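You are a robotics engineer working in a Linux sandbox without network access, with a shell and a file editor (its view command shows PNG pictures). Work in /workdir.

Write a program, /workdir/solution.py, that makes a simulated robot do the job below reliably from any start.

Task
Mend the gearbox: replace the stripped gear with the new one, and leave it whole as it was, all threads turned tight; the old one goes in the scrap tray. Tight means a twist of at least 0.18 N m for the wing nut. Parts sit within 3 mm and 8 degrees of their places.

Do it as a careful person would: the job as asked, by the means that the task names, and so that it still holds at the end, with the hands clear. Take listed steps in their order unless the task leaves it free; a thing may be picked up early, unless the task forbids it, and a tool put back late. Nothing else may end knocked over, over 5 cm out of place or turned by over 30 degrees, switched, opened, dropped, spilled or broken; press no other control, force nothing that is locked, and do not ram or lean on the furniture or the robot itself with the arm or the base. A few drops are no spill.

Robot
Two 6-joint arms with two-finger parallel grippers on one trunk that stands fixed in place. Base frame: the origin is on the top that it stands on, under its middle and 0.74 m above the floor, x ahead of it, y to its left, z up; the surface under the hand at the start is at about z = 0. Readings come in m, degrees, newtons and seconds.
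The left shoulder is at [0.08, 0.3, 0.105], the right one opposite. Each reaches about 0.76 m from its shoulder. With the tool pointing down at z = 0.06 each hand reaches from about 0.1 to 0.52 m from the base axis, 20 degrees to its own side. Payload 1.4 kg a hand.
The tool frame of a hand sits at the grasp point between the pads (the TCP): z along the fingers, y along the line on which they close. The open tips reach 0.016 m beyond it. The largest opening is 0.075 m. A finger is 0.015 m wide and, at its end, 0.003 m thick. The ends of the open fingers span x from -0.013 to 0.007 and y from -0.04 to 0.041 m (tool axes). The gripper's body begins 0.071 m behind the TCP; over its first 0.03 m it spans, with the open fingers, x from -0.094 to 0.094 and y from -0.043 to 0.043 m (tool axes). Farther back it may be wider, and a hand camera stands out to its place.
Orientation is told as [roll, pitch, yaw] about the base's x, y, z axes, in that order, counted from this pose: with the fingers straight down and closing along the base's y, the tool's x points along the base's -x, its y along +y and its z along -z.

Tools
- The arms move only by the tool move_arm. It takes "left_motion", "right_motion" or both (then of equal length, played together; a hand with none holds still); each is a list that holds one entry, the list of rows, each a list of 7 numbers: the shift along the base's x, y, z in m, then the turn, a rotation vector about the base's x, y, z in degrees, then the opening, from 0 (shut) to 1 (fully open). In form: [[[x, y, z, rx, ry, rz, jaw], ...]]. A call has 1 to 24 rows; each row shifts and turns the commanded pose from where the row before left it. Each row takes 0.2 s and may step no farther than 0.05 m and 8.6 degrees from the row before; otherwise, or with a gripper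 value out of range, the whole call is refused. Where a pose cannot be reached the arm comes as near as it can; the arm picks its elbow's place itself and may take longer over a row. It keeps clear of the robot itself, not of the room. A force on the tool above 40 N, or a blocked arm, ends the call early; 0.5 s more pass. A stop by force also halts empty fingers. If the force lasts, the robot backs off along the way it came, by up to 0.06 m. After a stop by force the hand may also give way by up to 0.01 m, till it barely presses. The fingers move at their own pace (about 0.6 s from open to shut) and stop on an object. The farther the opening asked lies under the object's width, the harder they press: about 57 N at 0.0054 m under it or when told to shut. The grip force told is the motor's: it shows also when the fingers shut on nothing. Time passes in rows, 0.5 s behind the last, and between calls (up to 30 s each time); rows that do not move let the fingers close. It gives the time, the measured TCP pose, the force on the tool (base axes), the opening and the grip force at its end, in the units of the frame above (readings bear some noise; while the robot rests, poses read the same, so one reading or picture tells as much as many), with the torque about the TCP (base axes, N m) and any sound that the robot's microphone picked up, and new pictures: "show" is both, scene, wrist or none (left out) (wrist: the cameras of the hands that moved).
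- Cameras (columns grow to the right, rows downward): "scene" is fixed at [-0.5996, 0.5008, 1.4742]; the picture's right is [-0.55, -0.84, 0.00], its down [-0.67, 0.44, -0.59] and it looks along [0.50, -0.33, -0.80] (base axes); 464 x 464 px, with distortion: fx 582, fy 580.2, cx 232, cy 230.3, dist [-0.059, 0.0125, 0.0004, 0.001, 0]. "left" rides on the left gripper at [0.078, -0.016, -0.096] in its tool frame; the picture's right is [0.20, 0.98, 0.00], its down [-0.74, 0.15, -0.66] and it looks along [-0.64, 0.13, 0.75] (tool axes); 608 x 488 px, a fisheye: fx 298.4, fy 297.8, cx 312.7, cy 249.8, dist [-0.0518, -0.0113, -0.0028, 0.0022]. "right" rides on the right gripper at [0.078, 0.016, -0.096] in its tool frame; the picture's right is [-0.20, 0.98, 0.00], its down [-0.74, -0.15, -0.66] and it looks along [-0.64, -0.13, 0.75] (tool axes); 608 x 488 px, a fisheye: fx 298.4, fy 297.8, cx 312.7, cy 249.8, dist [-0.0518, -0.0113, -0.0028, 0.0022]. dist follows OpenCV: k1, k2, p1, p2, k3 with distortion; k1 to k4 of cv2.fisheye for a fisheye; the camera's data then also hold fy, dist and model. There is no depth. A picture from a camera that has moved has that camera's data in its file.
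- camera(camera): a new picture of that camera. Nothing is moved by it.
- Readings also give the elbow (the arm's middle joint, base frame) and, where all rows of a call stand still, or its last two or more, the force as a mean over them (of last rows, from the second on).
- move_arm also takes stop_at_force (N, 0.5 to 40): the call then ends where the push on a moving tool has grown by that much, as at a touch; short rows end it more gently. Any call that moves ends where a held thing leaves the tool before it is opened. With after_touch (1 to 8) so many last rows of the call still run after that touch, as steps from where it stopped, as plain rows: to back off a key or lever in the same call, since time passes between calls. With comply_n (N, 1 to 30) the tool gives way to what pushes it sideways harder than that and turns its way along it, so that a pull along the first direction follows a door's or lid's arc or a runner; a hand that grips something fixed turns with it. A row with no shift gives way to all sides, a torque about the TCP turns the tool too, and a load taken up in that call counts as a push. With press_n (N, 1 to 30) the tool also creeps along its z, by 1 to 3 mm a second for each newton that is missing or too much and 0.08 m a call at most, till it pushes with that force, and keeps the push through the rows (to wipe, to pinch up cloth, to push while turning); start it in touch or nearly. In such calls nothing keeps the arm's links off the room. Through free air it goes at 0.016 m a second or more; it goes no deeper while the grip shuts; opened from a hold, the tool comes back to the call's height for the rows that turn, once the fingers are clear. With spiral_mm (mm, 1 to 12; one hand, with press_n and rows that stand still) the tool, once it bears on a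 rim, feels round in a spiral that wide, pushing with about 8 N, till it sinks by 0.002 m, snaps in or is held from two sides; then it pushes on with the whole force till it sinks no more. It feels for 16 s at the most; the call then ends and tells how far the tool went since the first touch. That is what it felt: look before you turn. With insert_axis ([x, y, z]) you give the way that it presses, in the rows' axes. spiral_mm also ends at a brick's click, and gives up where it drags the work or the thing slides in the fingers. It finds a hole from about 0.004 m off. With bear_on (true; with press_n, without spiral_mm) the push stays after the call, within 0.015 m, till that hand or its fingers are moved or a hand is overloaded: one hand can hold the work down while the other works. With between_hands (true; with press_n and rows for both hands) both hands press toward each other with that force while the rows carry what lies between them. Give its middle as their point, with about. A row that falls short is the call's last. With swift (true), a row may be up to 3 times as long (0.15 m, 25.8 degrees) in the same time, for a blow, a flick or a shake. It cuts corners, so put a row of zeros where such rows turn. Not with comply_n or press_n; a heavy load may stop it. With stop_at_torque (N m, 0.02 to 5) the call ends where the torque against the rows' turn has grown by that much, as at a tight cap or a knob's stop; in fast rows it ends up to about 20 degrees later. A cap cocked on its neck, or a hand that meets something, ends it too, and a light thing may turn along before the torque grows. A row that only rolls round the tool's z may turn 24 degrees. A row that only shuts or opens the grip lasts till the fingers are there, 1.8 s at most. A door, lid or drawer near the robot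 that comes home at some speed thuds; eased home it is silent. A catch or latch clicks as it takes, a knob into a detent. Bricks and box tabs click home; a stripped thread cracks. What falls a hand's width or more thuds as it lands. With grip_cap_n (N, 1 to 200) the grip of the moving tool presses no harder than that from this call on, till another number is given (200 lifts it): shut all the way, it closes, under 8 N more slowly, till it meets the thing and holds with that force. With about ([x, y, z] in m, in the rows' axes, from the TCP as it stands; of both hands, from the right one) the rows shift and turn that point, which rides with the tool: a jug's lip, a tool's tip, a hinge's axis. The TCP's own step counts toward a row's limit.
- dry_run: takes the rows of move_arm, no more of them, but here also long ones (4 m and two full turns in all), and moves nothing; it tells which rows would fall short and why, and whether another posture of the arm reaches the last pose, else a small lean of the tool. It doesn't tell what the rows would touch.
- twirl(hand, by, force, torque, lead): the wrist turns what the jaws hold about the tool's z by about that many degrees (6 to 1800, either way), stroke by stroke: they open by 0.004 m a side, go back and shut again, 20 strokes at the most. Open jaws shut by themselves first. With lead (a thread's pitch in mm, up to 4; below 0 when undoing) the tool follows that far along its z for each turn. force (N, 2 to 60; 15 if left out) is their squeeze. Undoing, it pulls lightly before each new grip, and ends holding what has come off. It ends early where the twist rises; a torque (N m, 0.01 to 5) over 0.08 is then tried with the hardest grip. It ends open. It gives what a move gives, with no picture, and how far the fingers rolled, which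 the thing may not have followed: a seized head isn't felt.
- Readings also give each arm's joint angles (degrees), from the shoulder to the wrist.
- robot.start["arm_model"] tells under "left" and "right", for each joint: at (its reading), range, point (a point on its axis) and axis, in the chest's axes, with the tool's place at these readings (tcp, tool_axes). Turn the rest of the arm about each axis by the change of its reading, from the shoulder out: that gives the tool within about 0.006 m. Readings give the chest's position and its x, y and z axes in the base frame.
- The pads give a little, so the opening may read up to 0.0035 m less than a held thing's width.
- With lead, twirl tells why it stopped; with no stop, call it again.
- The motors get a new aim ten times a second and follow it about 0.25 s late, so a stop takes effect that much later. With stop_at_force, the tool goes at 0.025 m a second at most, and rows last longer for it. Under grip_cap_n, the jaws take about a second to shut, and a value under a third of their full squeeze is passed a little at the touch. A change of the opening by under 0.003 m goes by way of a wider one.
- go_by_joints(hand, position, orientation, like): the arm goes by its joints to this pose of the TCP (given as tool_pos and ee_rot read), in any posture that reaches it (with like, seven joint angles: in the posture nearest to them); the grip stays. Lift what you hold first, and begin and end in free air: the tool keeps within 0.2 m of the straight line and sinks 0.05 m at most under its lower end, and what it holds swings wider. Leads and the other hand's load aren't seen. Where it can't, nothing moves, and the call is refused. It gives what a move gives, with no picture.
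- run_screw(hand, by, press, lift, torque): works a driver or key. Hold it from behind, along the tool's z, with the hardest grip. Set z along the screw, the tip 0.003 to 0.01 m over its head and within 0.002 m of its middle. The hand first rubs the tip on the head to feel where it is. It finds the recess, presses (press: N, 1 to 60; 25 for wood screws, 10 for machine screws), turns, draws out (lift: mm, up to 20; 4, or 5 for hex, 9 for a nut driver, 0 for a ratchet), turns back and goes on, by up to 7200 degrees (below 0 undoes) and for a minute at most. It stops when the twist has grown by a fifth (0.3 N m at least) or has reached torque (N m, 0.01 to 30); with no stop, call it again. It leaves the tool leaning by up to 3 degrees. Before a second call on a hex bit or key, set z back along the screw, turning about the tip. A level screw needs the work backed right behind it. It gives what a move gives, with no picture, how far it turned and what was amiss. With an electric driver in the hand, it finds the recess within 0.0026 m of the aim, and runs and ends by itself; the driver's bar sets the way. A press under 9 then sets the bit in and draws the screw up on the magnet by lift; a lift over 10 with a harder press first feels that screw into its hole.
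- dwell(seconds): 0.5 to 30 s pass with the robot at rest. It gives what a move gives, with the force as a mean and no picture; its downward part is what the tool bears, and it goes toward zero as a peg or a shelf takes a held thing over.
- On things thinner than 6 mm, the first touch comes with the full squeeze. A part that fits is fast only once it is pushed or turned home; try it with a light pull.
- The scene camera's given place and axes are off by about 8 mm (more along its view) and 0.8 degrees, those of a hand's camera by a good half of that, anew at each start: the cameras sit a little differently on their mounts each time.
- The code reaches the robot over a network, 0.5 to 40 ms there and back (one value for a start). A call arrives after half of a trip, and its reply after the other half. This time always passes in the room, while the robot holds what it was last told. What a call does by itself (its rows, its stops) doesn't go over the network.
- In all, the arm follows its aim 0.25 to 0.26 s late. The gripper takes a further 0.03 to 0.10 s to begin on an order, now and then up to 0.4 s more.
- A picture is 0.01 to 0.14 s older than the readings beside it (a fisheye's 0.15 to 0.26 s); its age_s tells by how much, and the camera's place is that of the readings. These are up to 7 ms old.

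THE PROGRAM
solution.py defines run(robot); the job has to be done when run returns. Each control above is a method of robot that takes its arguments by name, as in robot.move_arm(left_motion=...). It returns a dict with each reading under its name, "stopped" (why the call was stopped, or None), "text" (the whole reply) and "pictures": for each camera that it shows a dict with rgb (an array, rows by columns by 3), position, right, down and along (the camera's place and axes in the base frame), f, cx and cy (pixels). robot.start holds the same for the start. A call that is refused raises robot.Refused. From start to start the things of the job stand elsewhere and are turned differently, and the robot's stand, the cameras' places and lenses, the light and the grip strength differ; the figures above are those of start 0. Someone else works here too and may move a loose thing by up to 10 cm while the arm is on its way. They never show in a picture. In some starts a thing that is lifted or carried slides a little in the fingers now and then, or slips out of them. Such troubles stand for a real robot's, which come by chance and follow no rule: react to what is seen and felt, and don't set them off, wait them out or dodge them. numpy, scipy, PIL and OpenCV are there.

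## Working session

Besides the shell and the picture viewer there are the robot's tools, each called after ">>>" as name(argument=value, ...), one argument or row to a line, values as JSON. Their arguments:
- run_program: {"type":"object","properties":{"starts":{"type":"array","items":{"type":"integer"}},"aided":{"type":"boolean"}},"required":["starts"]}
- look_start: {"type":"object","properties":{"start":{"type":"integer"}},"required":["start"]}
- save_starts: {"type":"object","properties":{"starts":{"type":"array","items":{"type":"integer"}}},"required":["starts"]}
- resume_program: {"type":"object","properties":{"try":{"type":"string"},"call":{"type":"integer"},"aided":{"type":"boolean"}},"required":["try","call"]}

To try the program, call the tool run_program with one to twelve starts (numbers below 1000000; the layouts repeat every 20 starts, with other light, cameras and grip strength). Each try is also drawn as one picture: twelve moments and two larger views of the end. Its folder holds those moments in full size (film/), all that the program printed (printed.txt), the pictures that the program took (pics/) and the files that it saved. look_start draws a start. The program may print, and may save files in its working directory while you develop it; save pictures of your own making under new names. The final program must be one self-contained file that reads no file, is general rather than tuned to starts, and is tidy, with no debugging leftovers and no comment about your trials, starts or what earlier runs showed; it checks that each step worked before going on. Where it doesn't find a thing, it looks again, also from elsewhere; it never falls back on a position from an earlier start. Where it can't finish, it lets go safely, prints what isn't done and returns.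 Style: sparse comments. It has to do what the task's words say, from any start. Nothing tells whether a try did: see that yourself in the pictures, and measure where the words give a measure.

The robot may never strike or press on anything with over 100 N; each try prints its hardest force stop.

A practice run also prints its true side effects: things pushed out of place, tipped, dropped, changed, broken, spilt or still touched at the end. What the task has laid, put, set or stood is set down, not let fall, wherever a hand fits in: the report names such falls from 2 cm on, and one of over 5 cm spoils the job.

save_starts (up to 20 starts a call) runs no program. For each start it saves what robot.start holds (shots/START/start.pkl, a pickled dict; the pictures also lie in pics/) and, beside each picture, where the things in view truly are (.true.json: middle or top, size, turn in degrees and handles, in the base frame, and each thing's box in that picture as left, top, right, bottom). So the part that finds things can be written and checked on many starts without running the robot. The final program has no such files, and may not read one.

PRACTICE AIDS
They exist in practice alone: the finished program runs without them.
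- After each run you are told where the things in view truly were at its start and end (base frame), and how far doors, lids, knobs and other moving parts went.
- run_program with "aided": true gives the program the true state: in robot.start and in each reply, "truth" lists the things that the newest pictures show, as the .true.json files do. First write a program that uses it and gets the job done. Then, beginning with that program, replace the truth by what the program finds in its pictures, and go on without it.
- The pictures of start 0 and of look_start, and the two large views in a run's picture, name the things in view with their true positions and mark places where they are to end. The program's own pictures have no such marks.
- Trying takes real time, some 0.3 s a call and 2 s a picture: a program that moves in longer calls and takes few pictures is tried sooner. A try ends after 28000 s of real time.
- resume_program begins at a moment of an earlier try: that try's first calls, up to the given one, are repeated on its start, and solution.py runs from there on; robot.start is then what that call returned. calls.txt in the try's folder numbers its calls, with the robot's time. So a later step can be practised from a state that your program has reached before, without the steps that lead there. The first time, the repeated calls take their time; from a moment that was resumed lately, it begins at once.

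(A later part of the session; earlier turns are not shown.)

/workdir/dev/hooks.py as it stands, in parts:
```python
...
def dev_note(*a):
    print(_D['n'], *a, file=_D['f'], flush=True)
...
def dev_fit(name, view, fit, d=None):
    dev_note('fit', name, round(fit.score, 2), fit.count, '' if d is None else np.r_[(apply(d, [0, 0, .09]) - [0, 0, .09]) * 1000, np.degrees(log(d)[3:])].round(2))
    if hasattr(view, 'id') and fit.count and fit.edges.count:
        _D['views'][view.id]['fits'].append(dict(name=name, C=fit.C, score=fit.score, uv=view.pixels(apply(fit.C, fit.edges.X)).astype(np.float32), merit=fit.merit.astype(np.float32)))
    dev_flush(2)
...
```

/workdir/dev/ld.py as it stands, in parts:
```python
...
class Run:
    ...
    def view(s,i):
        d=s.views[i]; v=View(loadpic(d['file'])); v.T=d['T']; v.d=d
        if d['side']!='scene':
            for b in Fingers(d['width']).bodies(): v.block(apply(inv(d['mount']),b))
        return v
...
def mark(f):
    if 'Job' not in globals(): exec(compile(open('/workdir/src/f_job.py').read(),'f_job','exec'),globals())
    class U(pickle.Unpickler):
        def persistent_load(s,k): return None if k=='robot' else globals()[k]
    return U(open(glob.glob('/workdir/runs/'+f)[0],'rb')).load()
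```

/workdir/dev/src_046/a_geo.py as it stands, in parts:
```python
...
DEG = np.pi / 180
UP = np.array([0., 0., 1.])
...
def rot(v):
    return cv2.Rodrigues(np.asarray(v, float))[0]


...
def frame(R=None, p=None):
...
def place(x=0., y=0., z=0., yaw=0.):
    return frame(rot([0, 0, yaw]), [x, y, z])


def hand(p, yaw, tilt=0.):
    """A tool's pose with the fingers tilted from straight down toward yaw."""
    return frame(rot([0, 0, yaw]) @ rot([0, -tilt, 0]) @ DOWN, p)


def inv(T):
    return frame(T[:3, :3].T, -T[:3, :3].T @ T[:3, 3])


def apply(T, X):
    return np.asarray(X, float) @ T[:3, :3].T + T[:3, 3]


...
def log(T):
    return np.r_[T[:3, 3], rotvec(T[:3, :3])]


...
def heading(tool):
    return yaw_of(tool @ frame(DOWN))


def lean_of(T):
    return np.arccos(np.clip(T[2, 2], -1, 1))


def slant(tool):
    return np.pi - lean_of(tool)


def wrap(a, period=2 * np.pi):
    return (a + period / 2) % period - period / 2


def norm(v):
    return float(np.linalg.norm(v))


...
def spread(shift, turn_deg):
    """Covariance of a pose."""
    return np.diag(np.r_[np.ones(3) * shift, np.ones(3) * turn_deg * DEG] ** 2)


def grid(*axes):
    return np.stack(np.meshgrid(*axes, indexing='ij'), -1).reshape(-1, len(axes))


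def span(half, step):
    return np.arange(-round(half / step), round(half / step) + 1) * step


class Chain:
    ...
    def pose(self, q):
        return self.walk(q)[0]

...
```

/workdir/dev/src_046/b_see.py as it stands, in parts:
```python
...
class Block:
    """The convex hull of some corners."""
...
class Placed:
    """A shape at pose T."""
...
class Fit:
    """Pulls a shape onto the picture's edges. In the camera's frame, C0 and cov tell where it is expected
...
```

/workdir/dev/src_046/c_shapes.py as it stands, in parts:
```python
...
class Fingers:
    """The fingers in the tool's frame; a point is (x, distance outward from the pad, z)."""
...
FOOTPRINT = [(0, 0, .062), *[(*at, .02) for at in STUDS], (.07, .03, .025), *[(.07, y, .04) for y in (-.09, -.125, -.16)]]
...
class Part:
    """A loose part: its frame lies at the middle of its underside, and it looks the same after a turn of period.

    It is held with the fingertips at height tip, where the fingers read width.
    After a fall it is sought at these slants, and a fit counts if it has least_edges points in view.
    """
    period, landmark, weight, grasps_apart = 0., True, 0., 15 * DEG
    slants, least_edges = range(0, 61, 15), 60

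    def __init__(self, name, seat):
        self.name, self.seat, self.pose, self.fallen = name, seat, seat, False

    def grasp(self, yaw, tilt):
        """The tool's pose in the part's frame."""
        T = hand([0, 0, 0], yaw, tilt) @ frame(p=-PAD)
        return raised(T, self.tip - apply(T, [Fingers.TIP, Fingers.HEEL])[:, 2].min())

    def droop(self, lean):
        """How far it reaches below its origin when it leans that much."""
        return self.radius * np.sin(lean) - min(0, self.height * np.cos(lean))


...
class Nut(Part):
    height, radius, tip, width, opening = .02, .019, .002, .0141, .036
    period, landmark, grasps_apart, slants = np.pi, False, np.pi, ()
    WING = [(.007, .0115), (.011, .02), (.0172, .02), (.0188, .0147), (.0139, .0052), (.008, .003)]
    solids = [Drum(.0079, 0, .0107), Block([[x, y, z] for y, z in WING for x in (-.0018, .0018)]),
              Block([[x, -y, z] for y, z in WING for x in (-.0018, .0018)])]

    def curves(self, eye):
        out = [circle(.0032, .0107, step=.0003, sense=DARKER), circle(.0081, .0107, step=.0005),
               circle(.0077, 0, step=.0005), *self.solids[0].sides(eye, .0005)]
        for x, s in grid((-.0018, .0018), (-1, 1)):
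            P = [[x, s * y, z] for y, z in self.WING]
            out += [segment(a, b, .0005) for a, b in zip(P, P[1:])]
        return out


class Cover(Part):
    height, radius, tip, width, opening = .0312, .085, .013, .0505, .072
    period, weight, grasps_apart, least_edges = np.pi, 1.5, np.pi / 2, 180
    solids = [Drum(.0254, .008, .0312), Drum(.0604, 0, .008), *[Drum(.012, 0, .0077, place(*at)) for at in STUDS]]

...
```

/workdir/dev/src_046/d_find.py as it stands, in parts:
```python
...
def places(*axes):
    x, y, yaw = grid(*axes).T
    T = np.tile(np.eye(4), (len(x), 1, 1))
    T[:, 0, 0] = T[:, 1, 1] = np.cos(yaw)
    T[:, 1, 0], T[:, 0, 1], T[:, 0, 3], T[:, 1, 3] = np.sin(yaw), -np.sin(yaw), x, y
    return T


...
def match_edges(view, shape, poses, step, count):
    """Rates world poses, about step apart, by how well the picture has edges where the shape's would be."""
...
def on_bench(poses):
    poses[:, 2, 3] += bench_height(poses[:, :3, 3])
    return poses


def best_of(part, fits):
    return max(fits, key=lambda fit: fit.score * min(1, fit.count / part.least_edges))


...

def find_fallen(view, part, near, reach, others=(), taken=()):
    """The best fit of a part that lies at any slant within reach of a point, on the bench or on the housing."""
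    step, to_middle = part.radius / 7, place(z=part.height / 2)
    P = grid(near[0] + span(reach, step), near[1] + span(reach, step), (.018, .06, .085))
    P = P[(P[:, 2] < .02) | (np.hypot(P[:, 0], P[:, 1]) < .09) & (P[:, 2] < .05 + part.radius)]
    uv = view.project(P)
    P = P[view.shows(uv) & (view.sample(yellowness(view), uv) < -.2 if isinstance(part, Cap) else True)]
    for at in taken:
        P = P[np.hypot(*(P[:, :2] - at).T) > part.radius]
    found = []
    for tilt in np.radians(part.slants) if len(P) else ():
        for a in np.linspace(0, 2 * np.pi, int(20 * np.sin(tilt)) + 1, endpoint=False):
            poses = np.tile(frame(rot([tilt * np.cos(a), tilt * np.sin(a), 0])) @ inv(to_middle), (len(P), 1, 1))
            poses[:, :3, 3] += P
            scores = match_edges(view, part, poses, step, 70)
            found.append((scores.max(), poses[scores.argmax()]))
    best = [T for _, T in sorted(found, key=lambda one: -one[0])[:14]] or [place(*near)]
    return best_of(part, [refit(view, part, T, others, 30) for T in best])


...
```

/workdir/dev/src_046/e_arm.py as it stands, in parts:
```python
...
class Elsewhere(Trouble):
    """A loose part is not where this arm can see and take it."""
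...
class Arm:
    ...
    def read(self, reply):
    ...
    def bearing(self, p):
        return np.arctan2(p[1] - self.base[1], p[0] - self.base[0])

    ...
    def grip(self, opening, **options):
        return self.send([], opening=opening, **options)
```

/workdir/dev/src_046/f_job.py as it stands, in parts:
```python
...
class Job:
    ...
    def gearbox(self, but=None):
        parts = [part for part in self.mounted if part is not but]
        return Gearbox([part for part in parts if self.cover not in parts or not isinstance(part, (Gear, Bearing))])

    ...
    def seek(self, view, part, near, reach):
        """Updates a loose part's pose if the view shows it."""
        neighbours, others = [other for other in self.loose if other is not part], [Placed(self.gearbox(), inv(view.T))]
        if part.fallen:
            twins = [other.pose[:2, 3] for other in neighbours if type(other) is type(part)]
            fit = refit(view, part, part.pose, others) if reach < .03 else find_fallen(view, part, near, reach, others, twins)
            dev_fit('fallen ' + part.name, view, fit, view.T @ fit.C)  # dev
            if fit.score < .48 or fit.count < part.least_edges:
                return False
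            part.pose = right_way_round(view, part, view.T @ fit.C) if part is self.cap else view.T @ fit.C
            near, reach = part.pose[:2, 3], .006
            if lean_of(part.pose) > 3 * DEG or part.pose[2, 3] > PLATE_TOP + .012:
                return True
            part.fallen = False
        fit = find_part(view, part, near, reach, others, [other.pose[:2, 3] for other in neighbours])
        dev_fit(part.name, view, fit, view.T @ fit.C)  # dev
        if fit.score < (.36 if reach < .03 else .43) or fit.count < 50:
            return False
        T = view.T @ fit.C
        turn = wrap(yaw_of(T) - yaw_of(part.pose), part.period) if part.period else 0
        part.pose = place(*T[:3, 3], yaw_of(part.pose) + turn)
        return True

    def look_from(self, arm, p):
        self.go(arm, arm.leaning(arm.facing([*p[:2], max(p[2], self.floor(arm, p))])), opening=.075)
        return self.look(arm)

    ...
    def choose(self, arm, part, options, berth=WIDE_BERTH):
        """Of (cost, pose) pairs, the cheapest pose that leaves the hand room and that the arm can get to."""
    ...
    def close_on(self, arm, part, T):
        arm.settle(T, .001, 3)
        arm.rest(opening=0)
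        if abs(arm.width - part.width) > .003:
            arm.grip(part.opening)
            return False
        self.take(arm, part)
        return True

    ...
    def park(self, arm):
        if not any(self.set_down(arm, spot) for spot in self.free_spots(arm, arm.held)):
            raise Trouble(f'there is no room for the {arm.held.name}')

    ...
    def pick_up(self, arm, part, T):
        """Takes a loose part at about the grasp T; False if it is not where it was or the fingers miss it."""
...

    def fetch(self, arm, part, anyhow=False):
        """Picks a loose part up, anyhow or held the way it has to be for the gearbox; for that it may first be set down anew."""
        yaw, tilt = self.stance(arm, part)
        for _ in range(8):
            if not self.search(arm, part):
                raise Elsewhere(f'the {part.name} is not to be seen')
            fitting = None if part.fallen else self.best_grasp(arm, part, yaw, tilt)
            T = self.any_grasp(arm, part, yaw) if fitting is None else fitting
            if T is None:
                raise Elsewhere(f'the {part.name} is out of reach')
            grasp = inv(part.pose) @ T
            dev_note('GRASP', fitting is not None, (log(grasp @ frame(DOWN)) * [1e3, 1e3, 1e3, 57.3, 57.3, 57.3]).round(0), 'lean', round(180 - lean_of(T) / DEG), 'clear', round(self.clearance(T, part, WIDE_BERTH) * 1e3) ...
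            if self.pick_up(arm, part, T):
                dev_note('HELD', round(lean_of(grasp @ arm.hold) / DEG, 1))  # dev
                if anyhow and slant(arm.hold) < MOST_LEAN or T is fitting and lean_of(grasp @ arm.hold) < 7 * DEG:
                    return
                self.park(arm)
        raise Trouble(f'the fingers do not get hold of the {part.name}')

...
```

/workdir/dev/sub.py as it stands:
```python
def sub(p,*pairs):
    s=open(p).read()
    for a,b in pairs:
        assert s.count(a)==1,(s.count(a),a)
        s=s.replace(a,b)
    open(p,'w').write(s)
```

View /tmp/m.png

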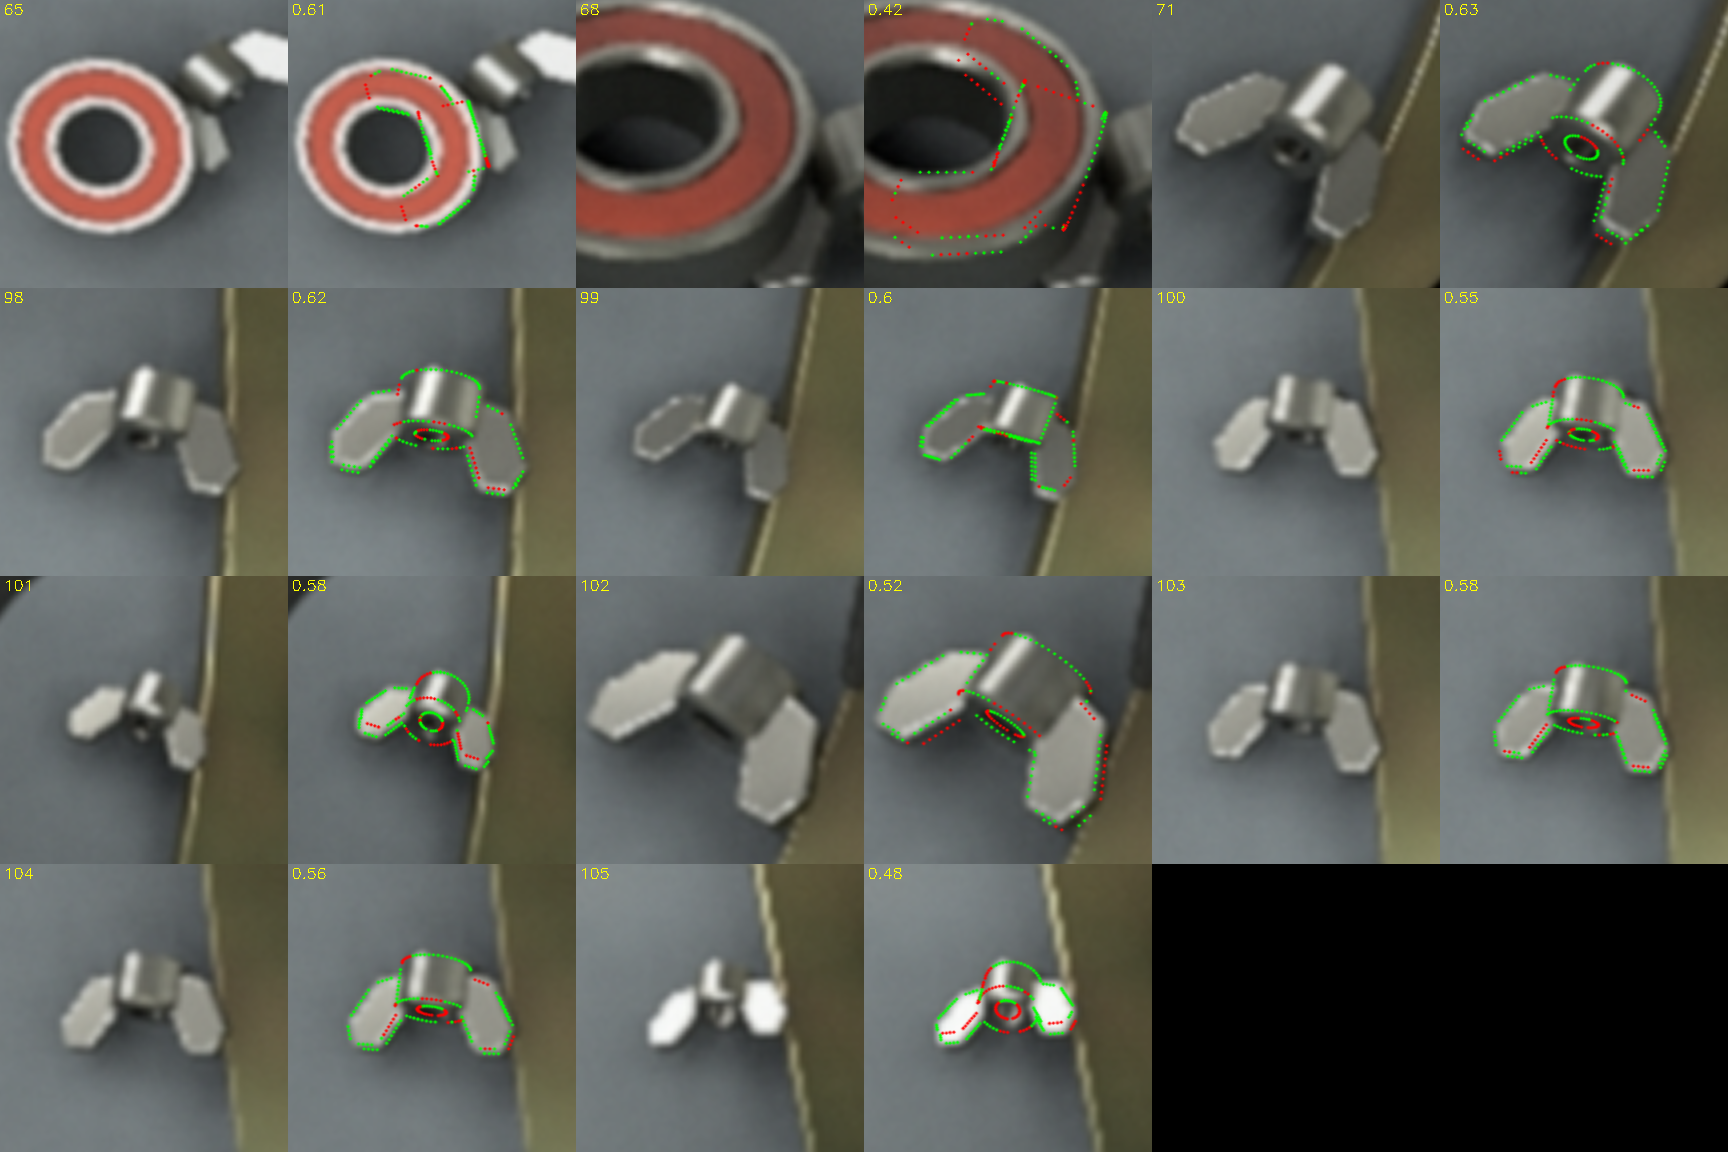

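```bash
cd /workdir; sed -n 75,100p src/a_geo.py; sed -n 150,356p src/e_arm.py; sed -n 296,304p src/f_job.py; ls exp; cat exp/drop*.py | head -60
```

```text
def heading(tool):
    return yaw_of(tool @ frame(DOWN))


def lean_of(T):
    return np.arccos(np.clip(T[2, 2], -1, 1))


def slant(tool):
    return np.pi - lean_of(tool)


def wrap(a, period=2 * np.pi):
    return (a + period / 2) % period - period / 2


def norm(v):
    return float(np.linalg.norm(v))


def skew(v):
    return np.array([[0, -v[2], v[1]], [v[2], 0, -v[0]], [-v[1], v[0], 0]])


def adjoint(T):
        fits = [Fit(view, Fingers(self.width), inv(nominal), cov, start=frame(p=shift) @ inv(nominal))
                for shift in grid(span(.01, .005), span(.01, .005), span(.012, .006))]
        self.mount = inv(max(fits, key=lambda fit: fit.score).C)

    def forget(self):
        """Fades the local error by the way that the arm has come since it was last measured."""
        fade = self.fade(self.q)
        self.x[30:] *= fade
        self.P[30:] *= fade
        self.P[:, 30:] *= fade
        self.P[30:, 30:] += self.LOCAL * (1.02 - fade ** 2)
        self.q_seen = self.q

    def touch(self, level):
        """Corrects the arm's model by the height of the surface that the fingertips rest on."""
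        tips = np.vstack([Fingers(self.width).points(side, Fingers.TIP, Fingers.HEEL) for side in (1, -1)])
        off = level - apply(self.tool, tips)[:, 2].min()
        dev_note('TOUCH', round(off * 1e3, 1), self.reply[self.side + '_force'])  # dev
        if -.012 < off < .006:
            self.forget()
            self.x[30:33] += self.tool[2, :3] * off

    def locate(self, view, shape, others=(), search=False):
        """Corrects the view's pose, and the arm's model, by the gearbox in the picture."""
        self.forget()
        C0 = inv(self.camera_at(self.q, self.lag, self.x))
        H = np.transpose([log(inv(C0) @ inv(self.camera_at(self.q, self.lag, self.x + d))) for d in np.eye(36) * 1e-4]) / 1e-4
        cov = H @ self.P @ H.T
        if search:
            turns = np.tile(np.eye(4), (31 * 31 * 5, 1, 1))
            turns[:, :3, :3] = Rotation.from_rotvec(grid(span(15, 1), span(15, 1), span(5, 2.5)), degrees=True).as_matrix()
            C, _ = match_gearbox(view, yellowness(view), turns @ C0)
            fits = [Fit(view, shape, C0, cov, others, (10, 7, 4, 2, 1.5, 1.2), frame(p=[0, 0, dz]) @ C) for dz in (0, -.012, .012)]
        else:
            fits = [Fit(view, shape, C0, cov, others, s) for s in ((3, 2, 1.2), (8, 5, 3, 2, 1.2))]
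        fit = max(fits, key=lambda f: f.score)
        dev_fit('box', view, fit, inv(C0) @ fit.C)  # dev
        if fit.score < .4 or fit.count < 40:
            return False
        info = fit.info @ np.linalg.inv(np.eye(6) + spread(.0001, .04) @ fit.info)
        seen = log(inv(C0) @ fit.C)
        gain = self.P @ H.T @ np.linalg.inv(cov)
        self.x += gain @ seen
        self.P -= gain @ (cov - np.linalg.inv(np.linalg.inv(cov) + info)) @ gain.T
        self.P = (self.P + self.P.T) / 2
        for _ in range(2):
            self.x += gain @ (seen - log(inv(C0) @ inv(self.camera_at(self.q, self.lag, self.x))))
        view.T = inv(fit.C)
        return True

    # moving

    def send(self, aims, hold=0, opening=None, **options):
        """Runs through these joint aims, one row each, after setting the fingers. False if stopped short."""
        rows, last = [], self.aim
        if opening is not None:
            self.jaw = float(np.clip(opening / .075, 0, 1))
            rows.append([0.] * 6 + [self.jaw])
        for q in aims:
            q = np.clip(q, *(self.chain.limits + [.2 * DEG, -.2 * DEG]).T)
            T = self.chain.pose(q)
            shift, turn = T[:3, 3] - last[:3, 3], np.degrees(rotvec(T[:3, :3] @ last[:3, :3].T))
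            n = int(max(norm(shift) / .049, norm(turn) / 8.5) / (3 if options.get('swift') else 1)) + 1
            rows += [[*(shift / n).tolist(), *(turn / n).tolist(), self.jaw]] * n
            last, self.q_aim = T, q
        self.aim = last
        rows += [[0.] * 6 + [self.jaw]] * hold
        for i in range(0, len(rows), 24):
            reply = self.robot.move_arm(**{self.side + '_motion': [rows[i:i + 24]]}, **options)
            short = bool(reply['stopped']) or any('out of reach' in key for key in reply)
            if short:
                self.aim, self.adrift = None, True
            self.read(reply)
            short and dev_note('SHORT', brief(reply, self.side))  # dev
            if self.held and self.width < self.held.width - .004:
                raise Lost(f'the {self.held.name} has slipped out of the fingers')
            if short:
                return False
        return True

    def anchor(self):
        """After a stop the commanded pose is only roughly known; an absolute move on the spot fixes it again."""
        q = np.clip(self.q + self.lead(self.q), *(self.chain.limits + [.5 * DEG, -.5 * DEG]).T)
        T = self.chain.pose(q)
        angles = Rotation.from_matrix(T[:3, :3] @ DOWN.T).as_euler('xyz', degrees=True)
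        try:
            reply = self.robot.go_by_joints(hand=self.side, position=T[:3, 3].tolist(), orientation=angles.tolist(),
                                            like=self.reply[self.side + '_joint angles'])
        except self.robot.Refused:
            dev_note('ANCHOR refused', _tb.format_exc()[-300:])  # dev
            return
        dev_note('ANCHOR', (np.subtract(reply[self.side + '_tool_pos'], self.reading[:3, 3]) * 1e3).round(1), np.subtract(reply[self.side + '_joint angles'], self.reply[self.side + '_joint angles']).round(1), reply['stopped'])  # dev
        self.aim, self.q_aim, self.adrift = None if reply['stopped'] else T, q, bool(reply['stopped'])
        self.read(reply)

    def lead(self, q, way=0., press=0.):
        """How far each joint's aim has to be from q to bear the load, press down and move that way."""
        lever = self.chain.walk(q + self.x[6:12])[1][2]
        return self.drag[:, 0] + way * self.drag[:, 1] + lever * (self.load - press) / self.STIFFNESS

    def learn(self, way, missing, distance, speed):
        """Updates each joint's bias and friction by what a free move has fallen short."""
        self.drag_cov[:, 0, 0] += (.05 * DEG) ** 2 + min(.01 * distance, .3 * DEG) ** 2
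        for j in np.flatnonzero(way):
            h, P = np.array([1, way[j]]), self.drag_cov[j]
            s = h @ P @ h + self.SCATTER[j] ** 2 + (.1 * speed[j]) ** 2
            gain = P @ h / s
            self.drag[j] += gain * np.clip(missing[j], -2.5 * s ** .5, 2.5 * s ** .5)
            P -= np.outer(gain, gain) * s

    def move(self, *poses, step=.03, hold=CALM, free=True, press=0., **options):
        """Moves straight from pose to pose. free: nothing touches, so what is missing at the end is friction."""
        last, path = self.tool, [self.q]
        for T in poses:
            d = log(inv(last) @ T)
            n = int(max(norm(d[:3]) / step, norm(d[3:]) / (step * 220 * DEG))) + 1
            for t in np.arange(1, n + 1) / n:
                path.append(self.joints_for(blend(last, T, t), path[-1]))
                if path[-1] is None or self.chain.room(path[-1]) < .3 * DEG:
                    raise OutOfReach(self, T)
            last = T
        path = np.array(path)
        path[0] += self.flex * self.lag
        turns = np.array([path[min(i + 2, len(path) - 1)] - path[max(0, min(i, len(path) - 4))] for i in range(len(path) - 1)])
        ways = np.sign(turns) * (np.abs(turns) > .1 * DEG)
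        leads = np.array([self.lead(q, way, press) for q, way in zip(path[1:], ways)])
        goals = path[1:] - self.flex * leads
        ahead = np.vstack([(path[2:] - path[:-2]) / 2 * self.SLOWNESS, np.zeros(6)])
        done = self.send(goals + leads + ahead, hold, **options)
        dev_note('move', len(goals), np.degrees(goals[-1] - self.q).round(2), (self.error(poses[-1]) * [1e3, 1e3, 1e3, 57.3, 57.3, 57.3]).round(1), self.reply[self.side + '_force'], self.reply.get('heard', ''))  # dev
        if done and free:
            self.learn(ways[-1], goals[-1] - self.q, norm(path[-1, :4] - path[0, :4]), path[-1] - path[-2])
        return done

    def route(self, T, floor):
        """Poses that swing round the arm's base to T, keeping the TCP above floor(p) on the way."""
        start = self.tool
        ends = np.array([[norm((S[:3, 3] - self.base)[:2]), self.bearing(S[:3, 3]), S[2, 3]] for S in (start, T)])
        spins = [wrap(heading(S) - a) for S, a in zip((start, T), ends[:, 1])]
        untwisted = [S @ frame(S[:3, :3].T @ rot([0, 0, -a - s]) @ S[:3, :3]) for S, a, s in zip((start, T), ends[:, 1], spins)]
        count = int(max(norm((T - start)[:2, 3]) / .028, abs(spins[1] - spins[0]) / (15 * DEG))) + 2
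        poses = []
        for t in np.linspace(0, 1, count):
            r, a, z = ends[0] + t * (ends[1] - ends[0])
            p = self.polar(r, a, z)
            p[2] = max(z, floor(p))
            R = rot([0, 0, a + spins[0] + t * (spins[1] - spins[0])]) @ blend(*untwisted, t)[:3, :3]
            poses.append(self.leaning(frame(R, p)))
        rising = [self.leaning(blend(start, poses[0], t)) for t in (.33, .67)] if poses[0][2, 3] > start[2, 3] + .02 else []
        sinking = [self.leaning(blend(poses[-1], T, t)) for t in (.33, .67)] if poses[-1][2, 3] > T[2, 3] + .02 else []
        return [*rising, *poses, *sinking, T]

    def error(self, T):
        here = self.tool
        return np.r_[T[:3, 3] - here[:3, 3], rotvec(T[:3, :3] @ here[:3, :3].T)]

    def settle(self, T, within=.0007, tries=6, height=.8):
        """Closes in on a pose. Each joint that moves stops a little at random, so as few as possible do."""
        weight = np.array([1, 1, height, .025, .025, .04])
        for _ in range(tries):
            e = self.error(T) * weight
            dev_note('settle', (self.error(T) * [1e3, 1e3, 1e3, 57.3, 57.3, 57.3]).round(1))  # dev
            if norm(e) < within:
                return True
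            J = self.world_jacobian() * weight[:, None]
            e -= J @ (self.flex * (self.lead(self.q) - self.lag))
            options = []
            for use in grid(*[(0, 1)] * 6)[1:]:
                d = np.linalg.lstsq(J * use, e, rcond=1e-6)[0] * use
                options.append((norm(J @ d - e) ** 2 + norm(J * use * self.SCATTER) ** 2, d))
            d = min(options, key=lambda option: option[0])[1]
            way = np.sign(d)
            goal = self.q + d - self.flex * way * self.drag[:, 1]
            self.send([goal + self.lead(goal, way)], 2)
            self.learn(way, goal - self.q, 0, d)
        return norm(self.error(T) * weight) < 2 * within

    def world_jacobian(self):
        R = self.world[:3, :3]
        J = self.chain.walk(self.q + self.x[6:12])[1]
        return np.vstack([R @ J[:3], R @ J[3:]])

    def dip(self, T, above, below, within=.0006):
        """Goes down through T from above it to below it, by the shoulder alone for a true aim."""
        q = self.joints_for(T, self.q)
        if q is None:
            raise OutOfReach(self, T)
        rise = np.eye(6)[1] / self.chain.walk(q)[1][2, 1]
        over = self.tool_at(q + rise * above, 0.)
        self.settle(over, within, height=.4)
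        if norm(self.error(over)[:2]) > .005:
            return False
        start, way = self.q + self.flex * (self.lag - self.lead(self.q)), -np.sign(rise)
        depth = self.tool[2, 3] - T[2, 3] + below
        goals = [start - rise * d for d in np.linspace(0, depth, int(depth / .003) + 2)[1:]]
        done = self.send([q + self.lead(q, way) for q in goals], self.CALM)
        dev_note('dip', (self.error(T) * [1e3, 1e3, 1e3, 57.3, 57.3, 57.3]).round(1), self.reply[self.side + '_force'], self.reply.get('heard', ''))  # dev
        return done

    def rest(self, hold=0, **options):
        """Takes the strain off the joints."""
        return self.send([self.q + self.lead(self.q)], hold, **options)

    def grip(self, opening, **options):
        return self.send([], opening=opening, **options)



    def upright(self, arm, p, facing):
        """The tool's pose at about that heading that stands the held part at p, as upright as the hand's lean allows."""
        T = inv(arm.hold)
        excess = max(0, slant(T) - MOST_LEAN)
        T = frame(rot(T[:3, 1] * np.copysign(excess, -T[2, 0])), arm.held.droop(excess) * UP) @ T
        return place(*p, wrap(facing - heading(T))) @ T

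    def set_down(self, arm, p):
drop.py
drop2.py
drop3.py
drop4.py
e1.py
e10.py
e11.py
e12.py
e13.py
e14.py
e15.py
e2.py
e3.py
e4.py
e5.py
e6.py
e7.py
e8.py
e9.py
full.py
lag.py
lib2.py
near.py
sync.py
until.py
import random
def main(robot):
    if '_STATE' in globals(): J=dev_load(robot)
    else:
        J=Job(robot); J.stage=0; J.begin(); dev_mark('s0',J)
    rng=random.Random(int(abs(robot.start['left_tool_pos'][0])*1e4)+SEED)
    first=rng.choice(DROPS or [0]) if '_STATE' not in globals() else 0
    raw=robot._r; armed={}
    class Dropper:
        def __getattr__(s,k): return getattr(raw,k)
        def move_arm(s,**kw):
            for A in J.arms.values():
                key=A.side+'_motion'
                if key in kw and A.held and armed.get('on') and len(kw[key][0])>=9 and A.carried[2,3]>.02 and not any(k.startswith('stop') for k in kw):
                    rows=[list(r) for r in kw[key][0]]
                    if norm(np.sum(rows,0)[:2])<.05: continue
                    P=(A.carried[:3,3]+np.cumsum(np.array(rows)[:,:3],0)@A.world[:3,:3].T)
                    want=rng.uniform(*RANGE); k=int(np.argmin(np.abs(np.linalg.norm(P[:-2,:2],axis=1)-want)))
                    k=max(0,k+1)
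                    for r in rows[k:k+2]: r[6]=min(1,(A.width+.014)/.075)
                    kw[key]=[(rows[:k+2]+[[0,0,0,0,0,0,0]]*4)[:24]]; A.adrift=True; armed['on']=False; dev_note('DROP',A.held.name,k,len(rows),round(want,3))
            return raw.move_arm(**kw)
    robot._r=Dropper()
    try:
        for A in J.arms.values():
            if A.held and A.width < A.held.width-.004: J.recover(A,A.held)
        for k,(name,part,leave) in list(enumerate(J.steps()))[J.stage:UNTIL]:
            dev_note('STEP',k,name,_D.get('time')); armed['on']=k in DROPS and k>=first
            J.handle(part,leave); J.stage=k+1; dev_mark(f's{k+1}',J)
        dev_note('DONE'); print('DONE')
    except Trouble as e:
        dev_note('FAIL',e,_tb.format_exc()); print('FAIL',e)
        dev_mark('fail',J)
        for A in J.arms.values(): A.snap()
        robot.camera(camera='scene')
    J.stand_down()
SEED=0; UNTIL=8; DROPS=(4,5,6,7); RANGE=(0,.1)
import random
def main(robot):
    if '_STATE' in globals(): J=dev_load(robot)
    else:
        J=Job(robot); J.stage=0; J.begin(); dev_mark('s0',J)
    rng=random.Random(int(abs(robot.start['left_tool_pos'][0])*1e4)+SEED)
    first=0
    raw=robot._r; armed={}
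    class Dropper:
        def __getattr__(s,k): return getattr(raw,k)
        def move_arm(s,**kw):
            for A in J.arms.values():
                key=A.side+'_motion'
                if key in kw and A.held and armed.get('on') and len(kw[key][0])>=9 and A.carried[2,3]>.02 and not any(k.startswith('stop') for k in kw):
                    rows=[list(r) for r in kw[key][0]]
                    if norm(np.sum(rows,0)[:2])<.05: continue
                    P=(A.carried[:3,3]+np.cumsum(np.array(rows)[:,:3],0)@A.world[:3,:3].T)
                    want=rng.uniform(*RANGE); k=int(np.argmin(np.abs(np.linalg.norm(P[:-2,:2],axis=1)-want)))
                    k=max(0,k+1)
                    for r in rows[k:k+2]: r[6]=min(1,(A.width+.014)/.075)
                    kw[key]=[(rows[:k+2]+[[0,0,0,0,0,0,0]]*4)[:24]]; A.adrift=True; armed['on']=False; dev_note('DROP',A.held.name,k,len(rows),round(want,3))
            return raw.move_arm(**kw)
    robot._r=Dropper()
```

```bash
cd /workdir; cat > /tmp/e.py <<'E'
exec(open('dev/sub.py').read())
sub('src/c_shapes.py',
("""    It is held with the fingertips at height tip, where the fingers read width.
""","""    It is held with the fingertips at height tip, where the fingers read width, give or take leeway.
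"""),
("""    slants, least_edges = range(0, 61, 15), 60
""","""    slants, least_edges, leeway, tipped = range(0, 61, 15), 60, .003, False
"""),
("""              Block([[x, -y, z] for y, z in WING for x in (-.0018, .0018)])]

""","""              Block([[x, -y, z] for y, z in WING for x in (-.0018, .0018)])]
    ON_SIDE = frame(rot([0, np.pi / 2, 0]), [-.01, 0, .0079])  # its pose when it lies at the origin with its top toward x

    @property
    def tipped(self):
        return lean_of(self.pose) > 45 * DEG

    def side_grasp(self, x, yaw, tilt):
        \"\"\"The tool's pose that has the fingertips just off the bench, x along the tipped nut from its middle.\"\"\"
        T = hand([0, 0, 0], yaw, tilt)
        tip, heel = apply(T, [Fingers.TIP, Fingers.HEEL])
        lowest = tip + (heel - tip) * np.clip(.5 + (tip[2] - heel[2]) / .008, 0, 1)
        return self.pose @ inv(self.ON_SIDE) @ place(x - lowest[0], -lowest[1], .001 - min(tip[2], heel[2])) @ T

"""))
sub('src/d_find.py',
("""def find_fallen(""","""def find_tipped(view, nut, near, reach, others=(), taken=()):
    \"\"\"The best fit of a wing nut that lies on its side within reach of a point, outside the circles taken.\"\"\"
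    spots = on_bench(places(near[0] + span(reach, .003), near[1] + span(reach, .003), np.arange(0, 360, 15) * DEG))
    scores, fits = match_edges(view, nut, spots @ nut.ON_SIDE, .003, 90), []
    for x, y, radius in taken:
        scores[np.hypot(spots[:, 0, 3] - x, spots[:, 1, 3] - y) < radius] = -1
    for _ in range(5 if reach < .03 else 12):
        best = spots[scores.argmax()]
        scores[(np.linalg.norm(spots[:, :3, 3] - best[:3, 3], axis=1) < .005) & (spots[:, :3, 0] @ best[:3, 0] > .9)] = -1
        fits += [Fit(view, nut, inv(view.T) @ best @ nut.ON_SIDE, spread([.003, .004, .004], [6, 2, 12]), others, (4, 3, 2, 1.2, 1.2),
                     inv(view.T) @ best @ nut.ON_SIDE @ place(yaw=roll * DEG)) for roll in (-15, 0, 15)]
    return best_of(nut, fits)


def find_fallen("""))
sub('src/f_job.py',
("""        dev_fit(part.name, view, fit, view.T @ fit.C)  # dev
""","""        dev_fit(part.name, view, fit, view.T @ fit.C)  # dev
        if isinstance(part, Nut) and fit.score < .55:
            taken = [*FOOTPRINT, *[(*other.pose[:2, 3], other.radius + .005) for other in neighbours]]
            lying = find_tipped(view, part, near, reach, others, taken)
            dev_fit('tipped ' + part.name, view, lying, view.T @ lying.C @ inv(part.ON_SIDE))  # dev
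            if lying.count > 100 and lying.score > (max(.4, fit.score) if part.tipped and reach < .03 else max(.52, fit.score + .08)):
                T = view.T @ lying.C
                middle = apply(T, part.height / 2 * UP) - part.ON_SIDE[2, 3] * UP
                part.pose = place(*middle, np.arctan2(T[1, 2], T[0, 2])) @ part.ON_SIDE
                return True
"""),
("""        if abs(arm.width - part.width) > .003:
            arm.grip(part.opening)""","""        if abs(arm.width - part.width) > part.leeway:
            arm.grip(part.opening)"""),
("""    def fetch(self, arm, part, anyhow=False):""","""    def right_nut(self, arm, nut):
        \"\"\"Stands a tipped wing nut up by its wing tips; where these are hemmed in, it is only moved, by its ends.\"\"\"
        by_wings = [(.04 * (45 * DEG - tilt), nut.side_grasp(.006, yaw, s * tilt))
                    for yaw, s in ((0, -1), (np.pi, 1)) for tilt in np.arange(0, 46, 7.5) * DEG]
        by_ends = [(.02 * abs(tilt), nut.side_grasp(-.003, yaw, tilt)) for yaw, tilt in grid((-90, 90), span(15, 7.5)) * DEG]
        try:
            for options, nut.width, nut.leeway, nut.opening in ((by_wings, .0335, .004, .056), (by_ends, .014, .008, .04)):
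                T = self.choose(arm, nut, options)
                if T is not None:
                    break
            else:
                raise Elsewhere(f'the {nut.name} is out of reach')
            dev_note('RIGHT', options is by_wings, round(slant(T) / DEG), round(wrap(heading(T) - arm.bearing(T[:3, 3])) / DEG))  # dev
            if self.pick_up(arm, nut, T):
                dev_note('HELD', arm.width)  # dev
                nut.width = arm.width
                if options is by_ends:
                    arm.hold = arm.hold @ inv(nut.ON_SIDE)
                self.park(arm)
        finally:
            nut.width, nut.leeway, nut.opening = Nut.width, Nut.leeway, Nut.opening

    def fetch(self, arm, part, anyhow=False):"""),
("""                raise Elsewhere(f'the {part.name} is not to be seen')
""","""                raise Elsewhere(f'the {part.name} is not to be seen')
            if part.tipped:
                self.right_nut(arm, part)
                continue
"""))
E
python /tmp/e.py; grep -n "^def spread\|^def span\|^def grid" -A5 src/a_geo.py; sed -n 1,80p dev/hooks.py | grep -n "def dev_fit" -A12; nproc
```

```text
106:def spread(shift, turn_deg):
107-    """Covariance of a pose."""
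108-    return np.diag(np.r_[np.ones(3) * shift, np.ones(3) * turn_deg * DEG] ** 2)
109-
110-
111:def grid(*axes):
112-    return np.stack(np.meshgrid(*axes, indexing='ij'), -1).reshape(-1, len(axes))
113-
114-
115:def span(half, step):
116-    return np.arange(-round(half / step), round(half / step) + 1) * step
117-
118-
119-class Chain:
120-    """The kinematics of an arm as its motors read it."""
25:def dev_fit(name, view, fit, d=None):
26-    dev_note('fit', name, round(fit.score, 2), fit.count, '' if d is None else np.r_[(apply(d, [0, 0, .09]) - [0, 0, .09]) * 1000, np.degrees(log(d)[3:])].round(2))
27-    if hasattr(view, 'id') and fit.count and fit.edges.count:
28-        _D['views'][view.id]['fits'].append(dict(name=name, C=fit.C, score=fit.score, uv=view.pixels(apply(fit.C, fit.edges.X)).astype(np.float32), merit=fit.merit.astype(np.float32)))
29-    dev_flush(2)
30-def dev_flush(keep=0):
31-    for v in _D['views'][:len(_D['views']) - keep]:
32-        if 'view' in v: v['T'] = v.pop('view').T
33-def dev_save():
34-    dev_flush()
35-    _pk.dump(dict(log=_D['log'], views=_D['views']), open('log.pkl', 'wb'))
36-    dev_note('real', round(_tm.time() - _D['t0']), 'sim', _D.get('time'))
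37-class _P(_pk.Pickler):
2
```

```bash
cd /workdir; cat > /tmp/b.py <<'E'
exec(open('dev/ld.py').read())
import re
k=int(sys.argv[1])
runs=sorted(glob.glob('runs/04[157]_start*'))[k::2]
for r in runs:
    if not os.path.exists(r+'/log.pkl'): continue
    R=Run(r); name=r[5:]
    marks=sorted((int(f[:-4].split('_')[-1]),os.path.basename(f)) for f in glob.glob(r+'/mark_s*.pkl'))
    out=[];wide=[]
    for i,d in enumerate(R.views):
        if d['side']=='scene' or 'T' not in d: continue
        prev=[m for m in marks if m[0]<d['n']]
        if not prev: continue
        fs=[f for f in d['fits'] if f['name'] in('first wing nut','second wing nut')]
        first=0<d['n']-prev[-1][0]<=4 and prev[-1][1].split('_')[1] in('s7','s9','s10','s11') and i%2==0
        if not (first or any(f['score']<.55 for f in fs)): continue
        J=mark(name+'/'+prev[-1][1]); v=R.view(i); oth=[Placed(J.gearbox(),inv(v.T))]
        for f in fs:
            if .36<f['score']<.55:
                nut=[n for n in J.nuts if n.name==f['name']][0]
                taken=[*FOOTPRINT,*[(*o.pose[:2,3],o.radius+.005) for o in J.loose if o is not nut]]
                L=find_tipped(v,nut,(v.T@f['C'])[:2,3],.012,oth,taken); out.append((d['n'],round(f['score'],2),round(L.score,2)))
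        if first:
            taken=[*FOOTPRINT,*[(*o.pose[:2,3],o.radius+.005) for o in J.loose]]
            near=v.T[:2,3]+.08*v.T[:2,2]/norm(v.T[:2,2]); t=time.time()
            L=find_tipped(v,J.nuts[0],near,.12,oth,taken); wide.append((i,round(L.score,2),L.count,((v.T@L.C)[:2,3]*1e3).round().astype(int).tolist()))
    print(name,out,'WIDE',wide,flush=True)
E
(timeout 420 python /tmp/b.py 0 > /tmp/b0.txt 2>&1 &  timeout 420 python /tmp/b.py 1 > /tmp/b1.txt 2>&1; wait); cat /tmp/b0.txt /tmp/b1.txt | sed 's/np.float64//g;s/[()]//g' | cut -c1-330
```

```text
041_start164 [362, 0.54, 0.41] WIDE [80, 0.41, 96, [-128, 21], 94, 0.41, 146, [-89, 102]]
041_start172 [363, 0.55, 0.34] WIDE [60, 0.29, 161, [-247, 441], 86, 0.38, 153, [-85, 102]]
041_start174 [] WIDE [60, 0.33, 163, [-227, 486]]
041_start176 [356, 0.52, 0.33, 363, 0.46, 0.33, 457, 0.52, 0.33] WIDE [60, 0.19, 153, [-43, 289], 86, 0.36, 154, [-88, 106]]
041_start178 [442, 0.54, 0.36] WIDE [60, 0.32, 163, [-271, 477], 86, 0.3, 152, [-259, 482]]
041_start180 [375, 0.53, 0.35, 382, 0.48, 0.35] WIDE [86, 0.44, 152, [-76, -200], 100, 0.35, 156, [-83, 108]]
045_start192 [362, 0.51, 0.38] WIDE [80, 0.36, 156, [-82, 110], 94, 0.32, 136, [-71, -5]]
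045_start195 [357, 0.51, 0.37, 434, 0.53, 0.32] WIDE [60, 0.35, 161, [-268, 426], 86, 0.3, 163, [-62, 381]]
045_start198 [] WIDE [82, 0.44, 153, [-87, 109]]
045_start200 [] WIDE [60, 0.3, 178, [-248, 547]]
045_start202 [353, 0.53, 0.29, 429, 0.52, 0.28, 436, 0.47, 0.34] WIDE [60, 0.27, 158, [-322, 448], 86, 0.37, 155, [-89, 108]]
045_start205 [141, 0.54, 0.32, 366, 0.54, 0.32, 457, 0.53, 0.32] WIDE [64, 0.32, 161, [-196, 515], 90, 0.29, 163, [-208, 518]]
047_start170 [354, 0.51, 0.32, 443, 0.51, 0.36] WIDE [82, 0.42, 67, [-134, 27], 96, 0.37, 157, [-83, 117]]
047_start204 [485, 0.55, 0.39] WIDE [86, 0.36, 157, [-63, -271], 100, 0.35, 168, [-92, 101]]
047_start208 [390, 0.52, 0.37, 474, 0.43, 0.58, 476, 0.41, 0.53, 480, 0.43, 0.53, 485, 0.37, 0.38, 489, 0.39, 0.43, 492, 0.37, 0.44, 495, 0.38, 0.38, 499, 0.4, 0.39, 501, 0.38, 0.5, 503, 0.38, 0.55, 510, 0.38, 0.51, 513, 0.38, 0.53] WIDE [60, 0.25, 150, [80, 117], 98, 0.58, 187, [1, 130]]
047_start210 [371, 0.54, 0.34, 453, 0.52, 0.33] WIDE [80, 0.38, 156, [-64, -259], 94, 0.34, 149, [-90, -195]]
047_start212 [351, 0.49, 0.34, 440, 0.52, 0.38] WIDE [78, 0.22, 157, [-253, 473], 92, 0.35, 139, [-74, -6]]
047_start214 [355, 0.55, 0.32, 451, 0.52, 0.36] WIDE [60, 0.34, 187, [-305, 669]]
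041_start165 [118, 0.54, 0.31, 185, 0.54, 0.29, 391, 0.54, 0.25, 395, 0.5, 0.33, 479, 0.53, 0.3, 486, 0.53, 0.33] WIDE [60, 0.29, 159, [-168, 495]]
041_start173 [354, 0.54, 0.31, 357, 0.55, 0.32, 361, 0.49, 0.37, 448, 0.52, 0.33, 452, 0.52, 0.36] WIDE [80, 0.36, 151, [-84, -200], 94, 0.43, 153, [-86, 103]]
041_start175 [340, 0.53, 0.34, 344, 0.55, 0.3, 436, 0.49, 0.33] WIDE [60, 0.36, 159, [-23, 384], 86, 0.3, 153, [-16, 377]]
041_start177 [123, 0.54, 0.31] WIDE []
041_start179 [184, 0.53, 0.31, 342, 0.48, 0.3, 345, 0.52, 0.31, 433, 0.54, 0.44] WIDE [60, 0.31, 158, [-295, 486], 86, 0.22, 165, [-30, 252]]
041_start181 [377, 0.5, 0.29, 384, 0.5, 0.34] WIDE [88, 0.37, 151, [-87, 113], 102, 0.32, 139, [-73, 4]]
045_start193 [440, 0.51, 0.39] WIDE [80, 0.34, 187, [-82, -188], 94, 0.41, 153, [-85, 103]]
045_start196 [364, 0.5, 0.4, 449, 0.54, 0.38] WIDE [62, 0.28, 181, [-206, 556], 88, 0.37, 181, [-57, 112]]
045_start199 [364, 0.44, 0.35] WIDE [60, 0.42, 76, [103, 124], 86, 0.2, 153, [13, 274]]
045_start201 [433, 0.55, 0.44] WIDE [60, 0.31, 181, [-213, 510], 86, 0.35, 182, [-56, 110]]
045_start203 [368, 0.5, 0.4, 449, 0.55, 0.34] WIDE [84, 0.32, 164, [3, 211], 98, 0.44, 157, [-84, 103]]
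045_start206 [120, 0.54, 0.34, 363, 0.54, 0.41, 446, 0.53, 0.37] WIDE [82, 0.34, 186, [76, -401], 96, 0.42, 165, [-84, 93]]
047_start198 [350, 0.54, 0.48] WIDE [60, 0.4, 165, [-13, 316]]
047_start207 [364, 0.54, 0.38, 442, 0.53, 0.35, 449, 0.52, 0.4] WIDE [80, 0.35, 104, [-24, 59], 94, 0.44, 153, [-60, 114]]
047_start209 [369, 0.54, 0.39, 442, 0.54, 0.37, 449, 0.54, 0.36] WIDE [64, 0.4, 155, [-100, 104], 90, 0.38, 160, [-91, 110]]
047_start211 [470, 0.52, 0.37] WIDE [80, 0.38, 154, [-60, -246], 94, 0.4, 148, [-88, 100]]
047_start213 [126, 0.51, 0.4, 376, 0.5, 0.36, 480, 0.52, 0.38] WIDE [66, 0.42, 174, [-76, 100], 94, 0.39, 177, [-71, 103]]
047_start217 [121, 0.51, 0.27, 438, 0.54, 0.33, 441, 0.53, 0.27, 445, 0.55, 0.36] WIDE [80, 0.37, 178, [77, -407], 94, 0.45, 181, [-275, 659]]
```

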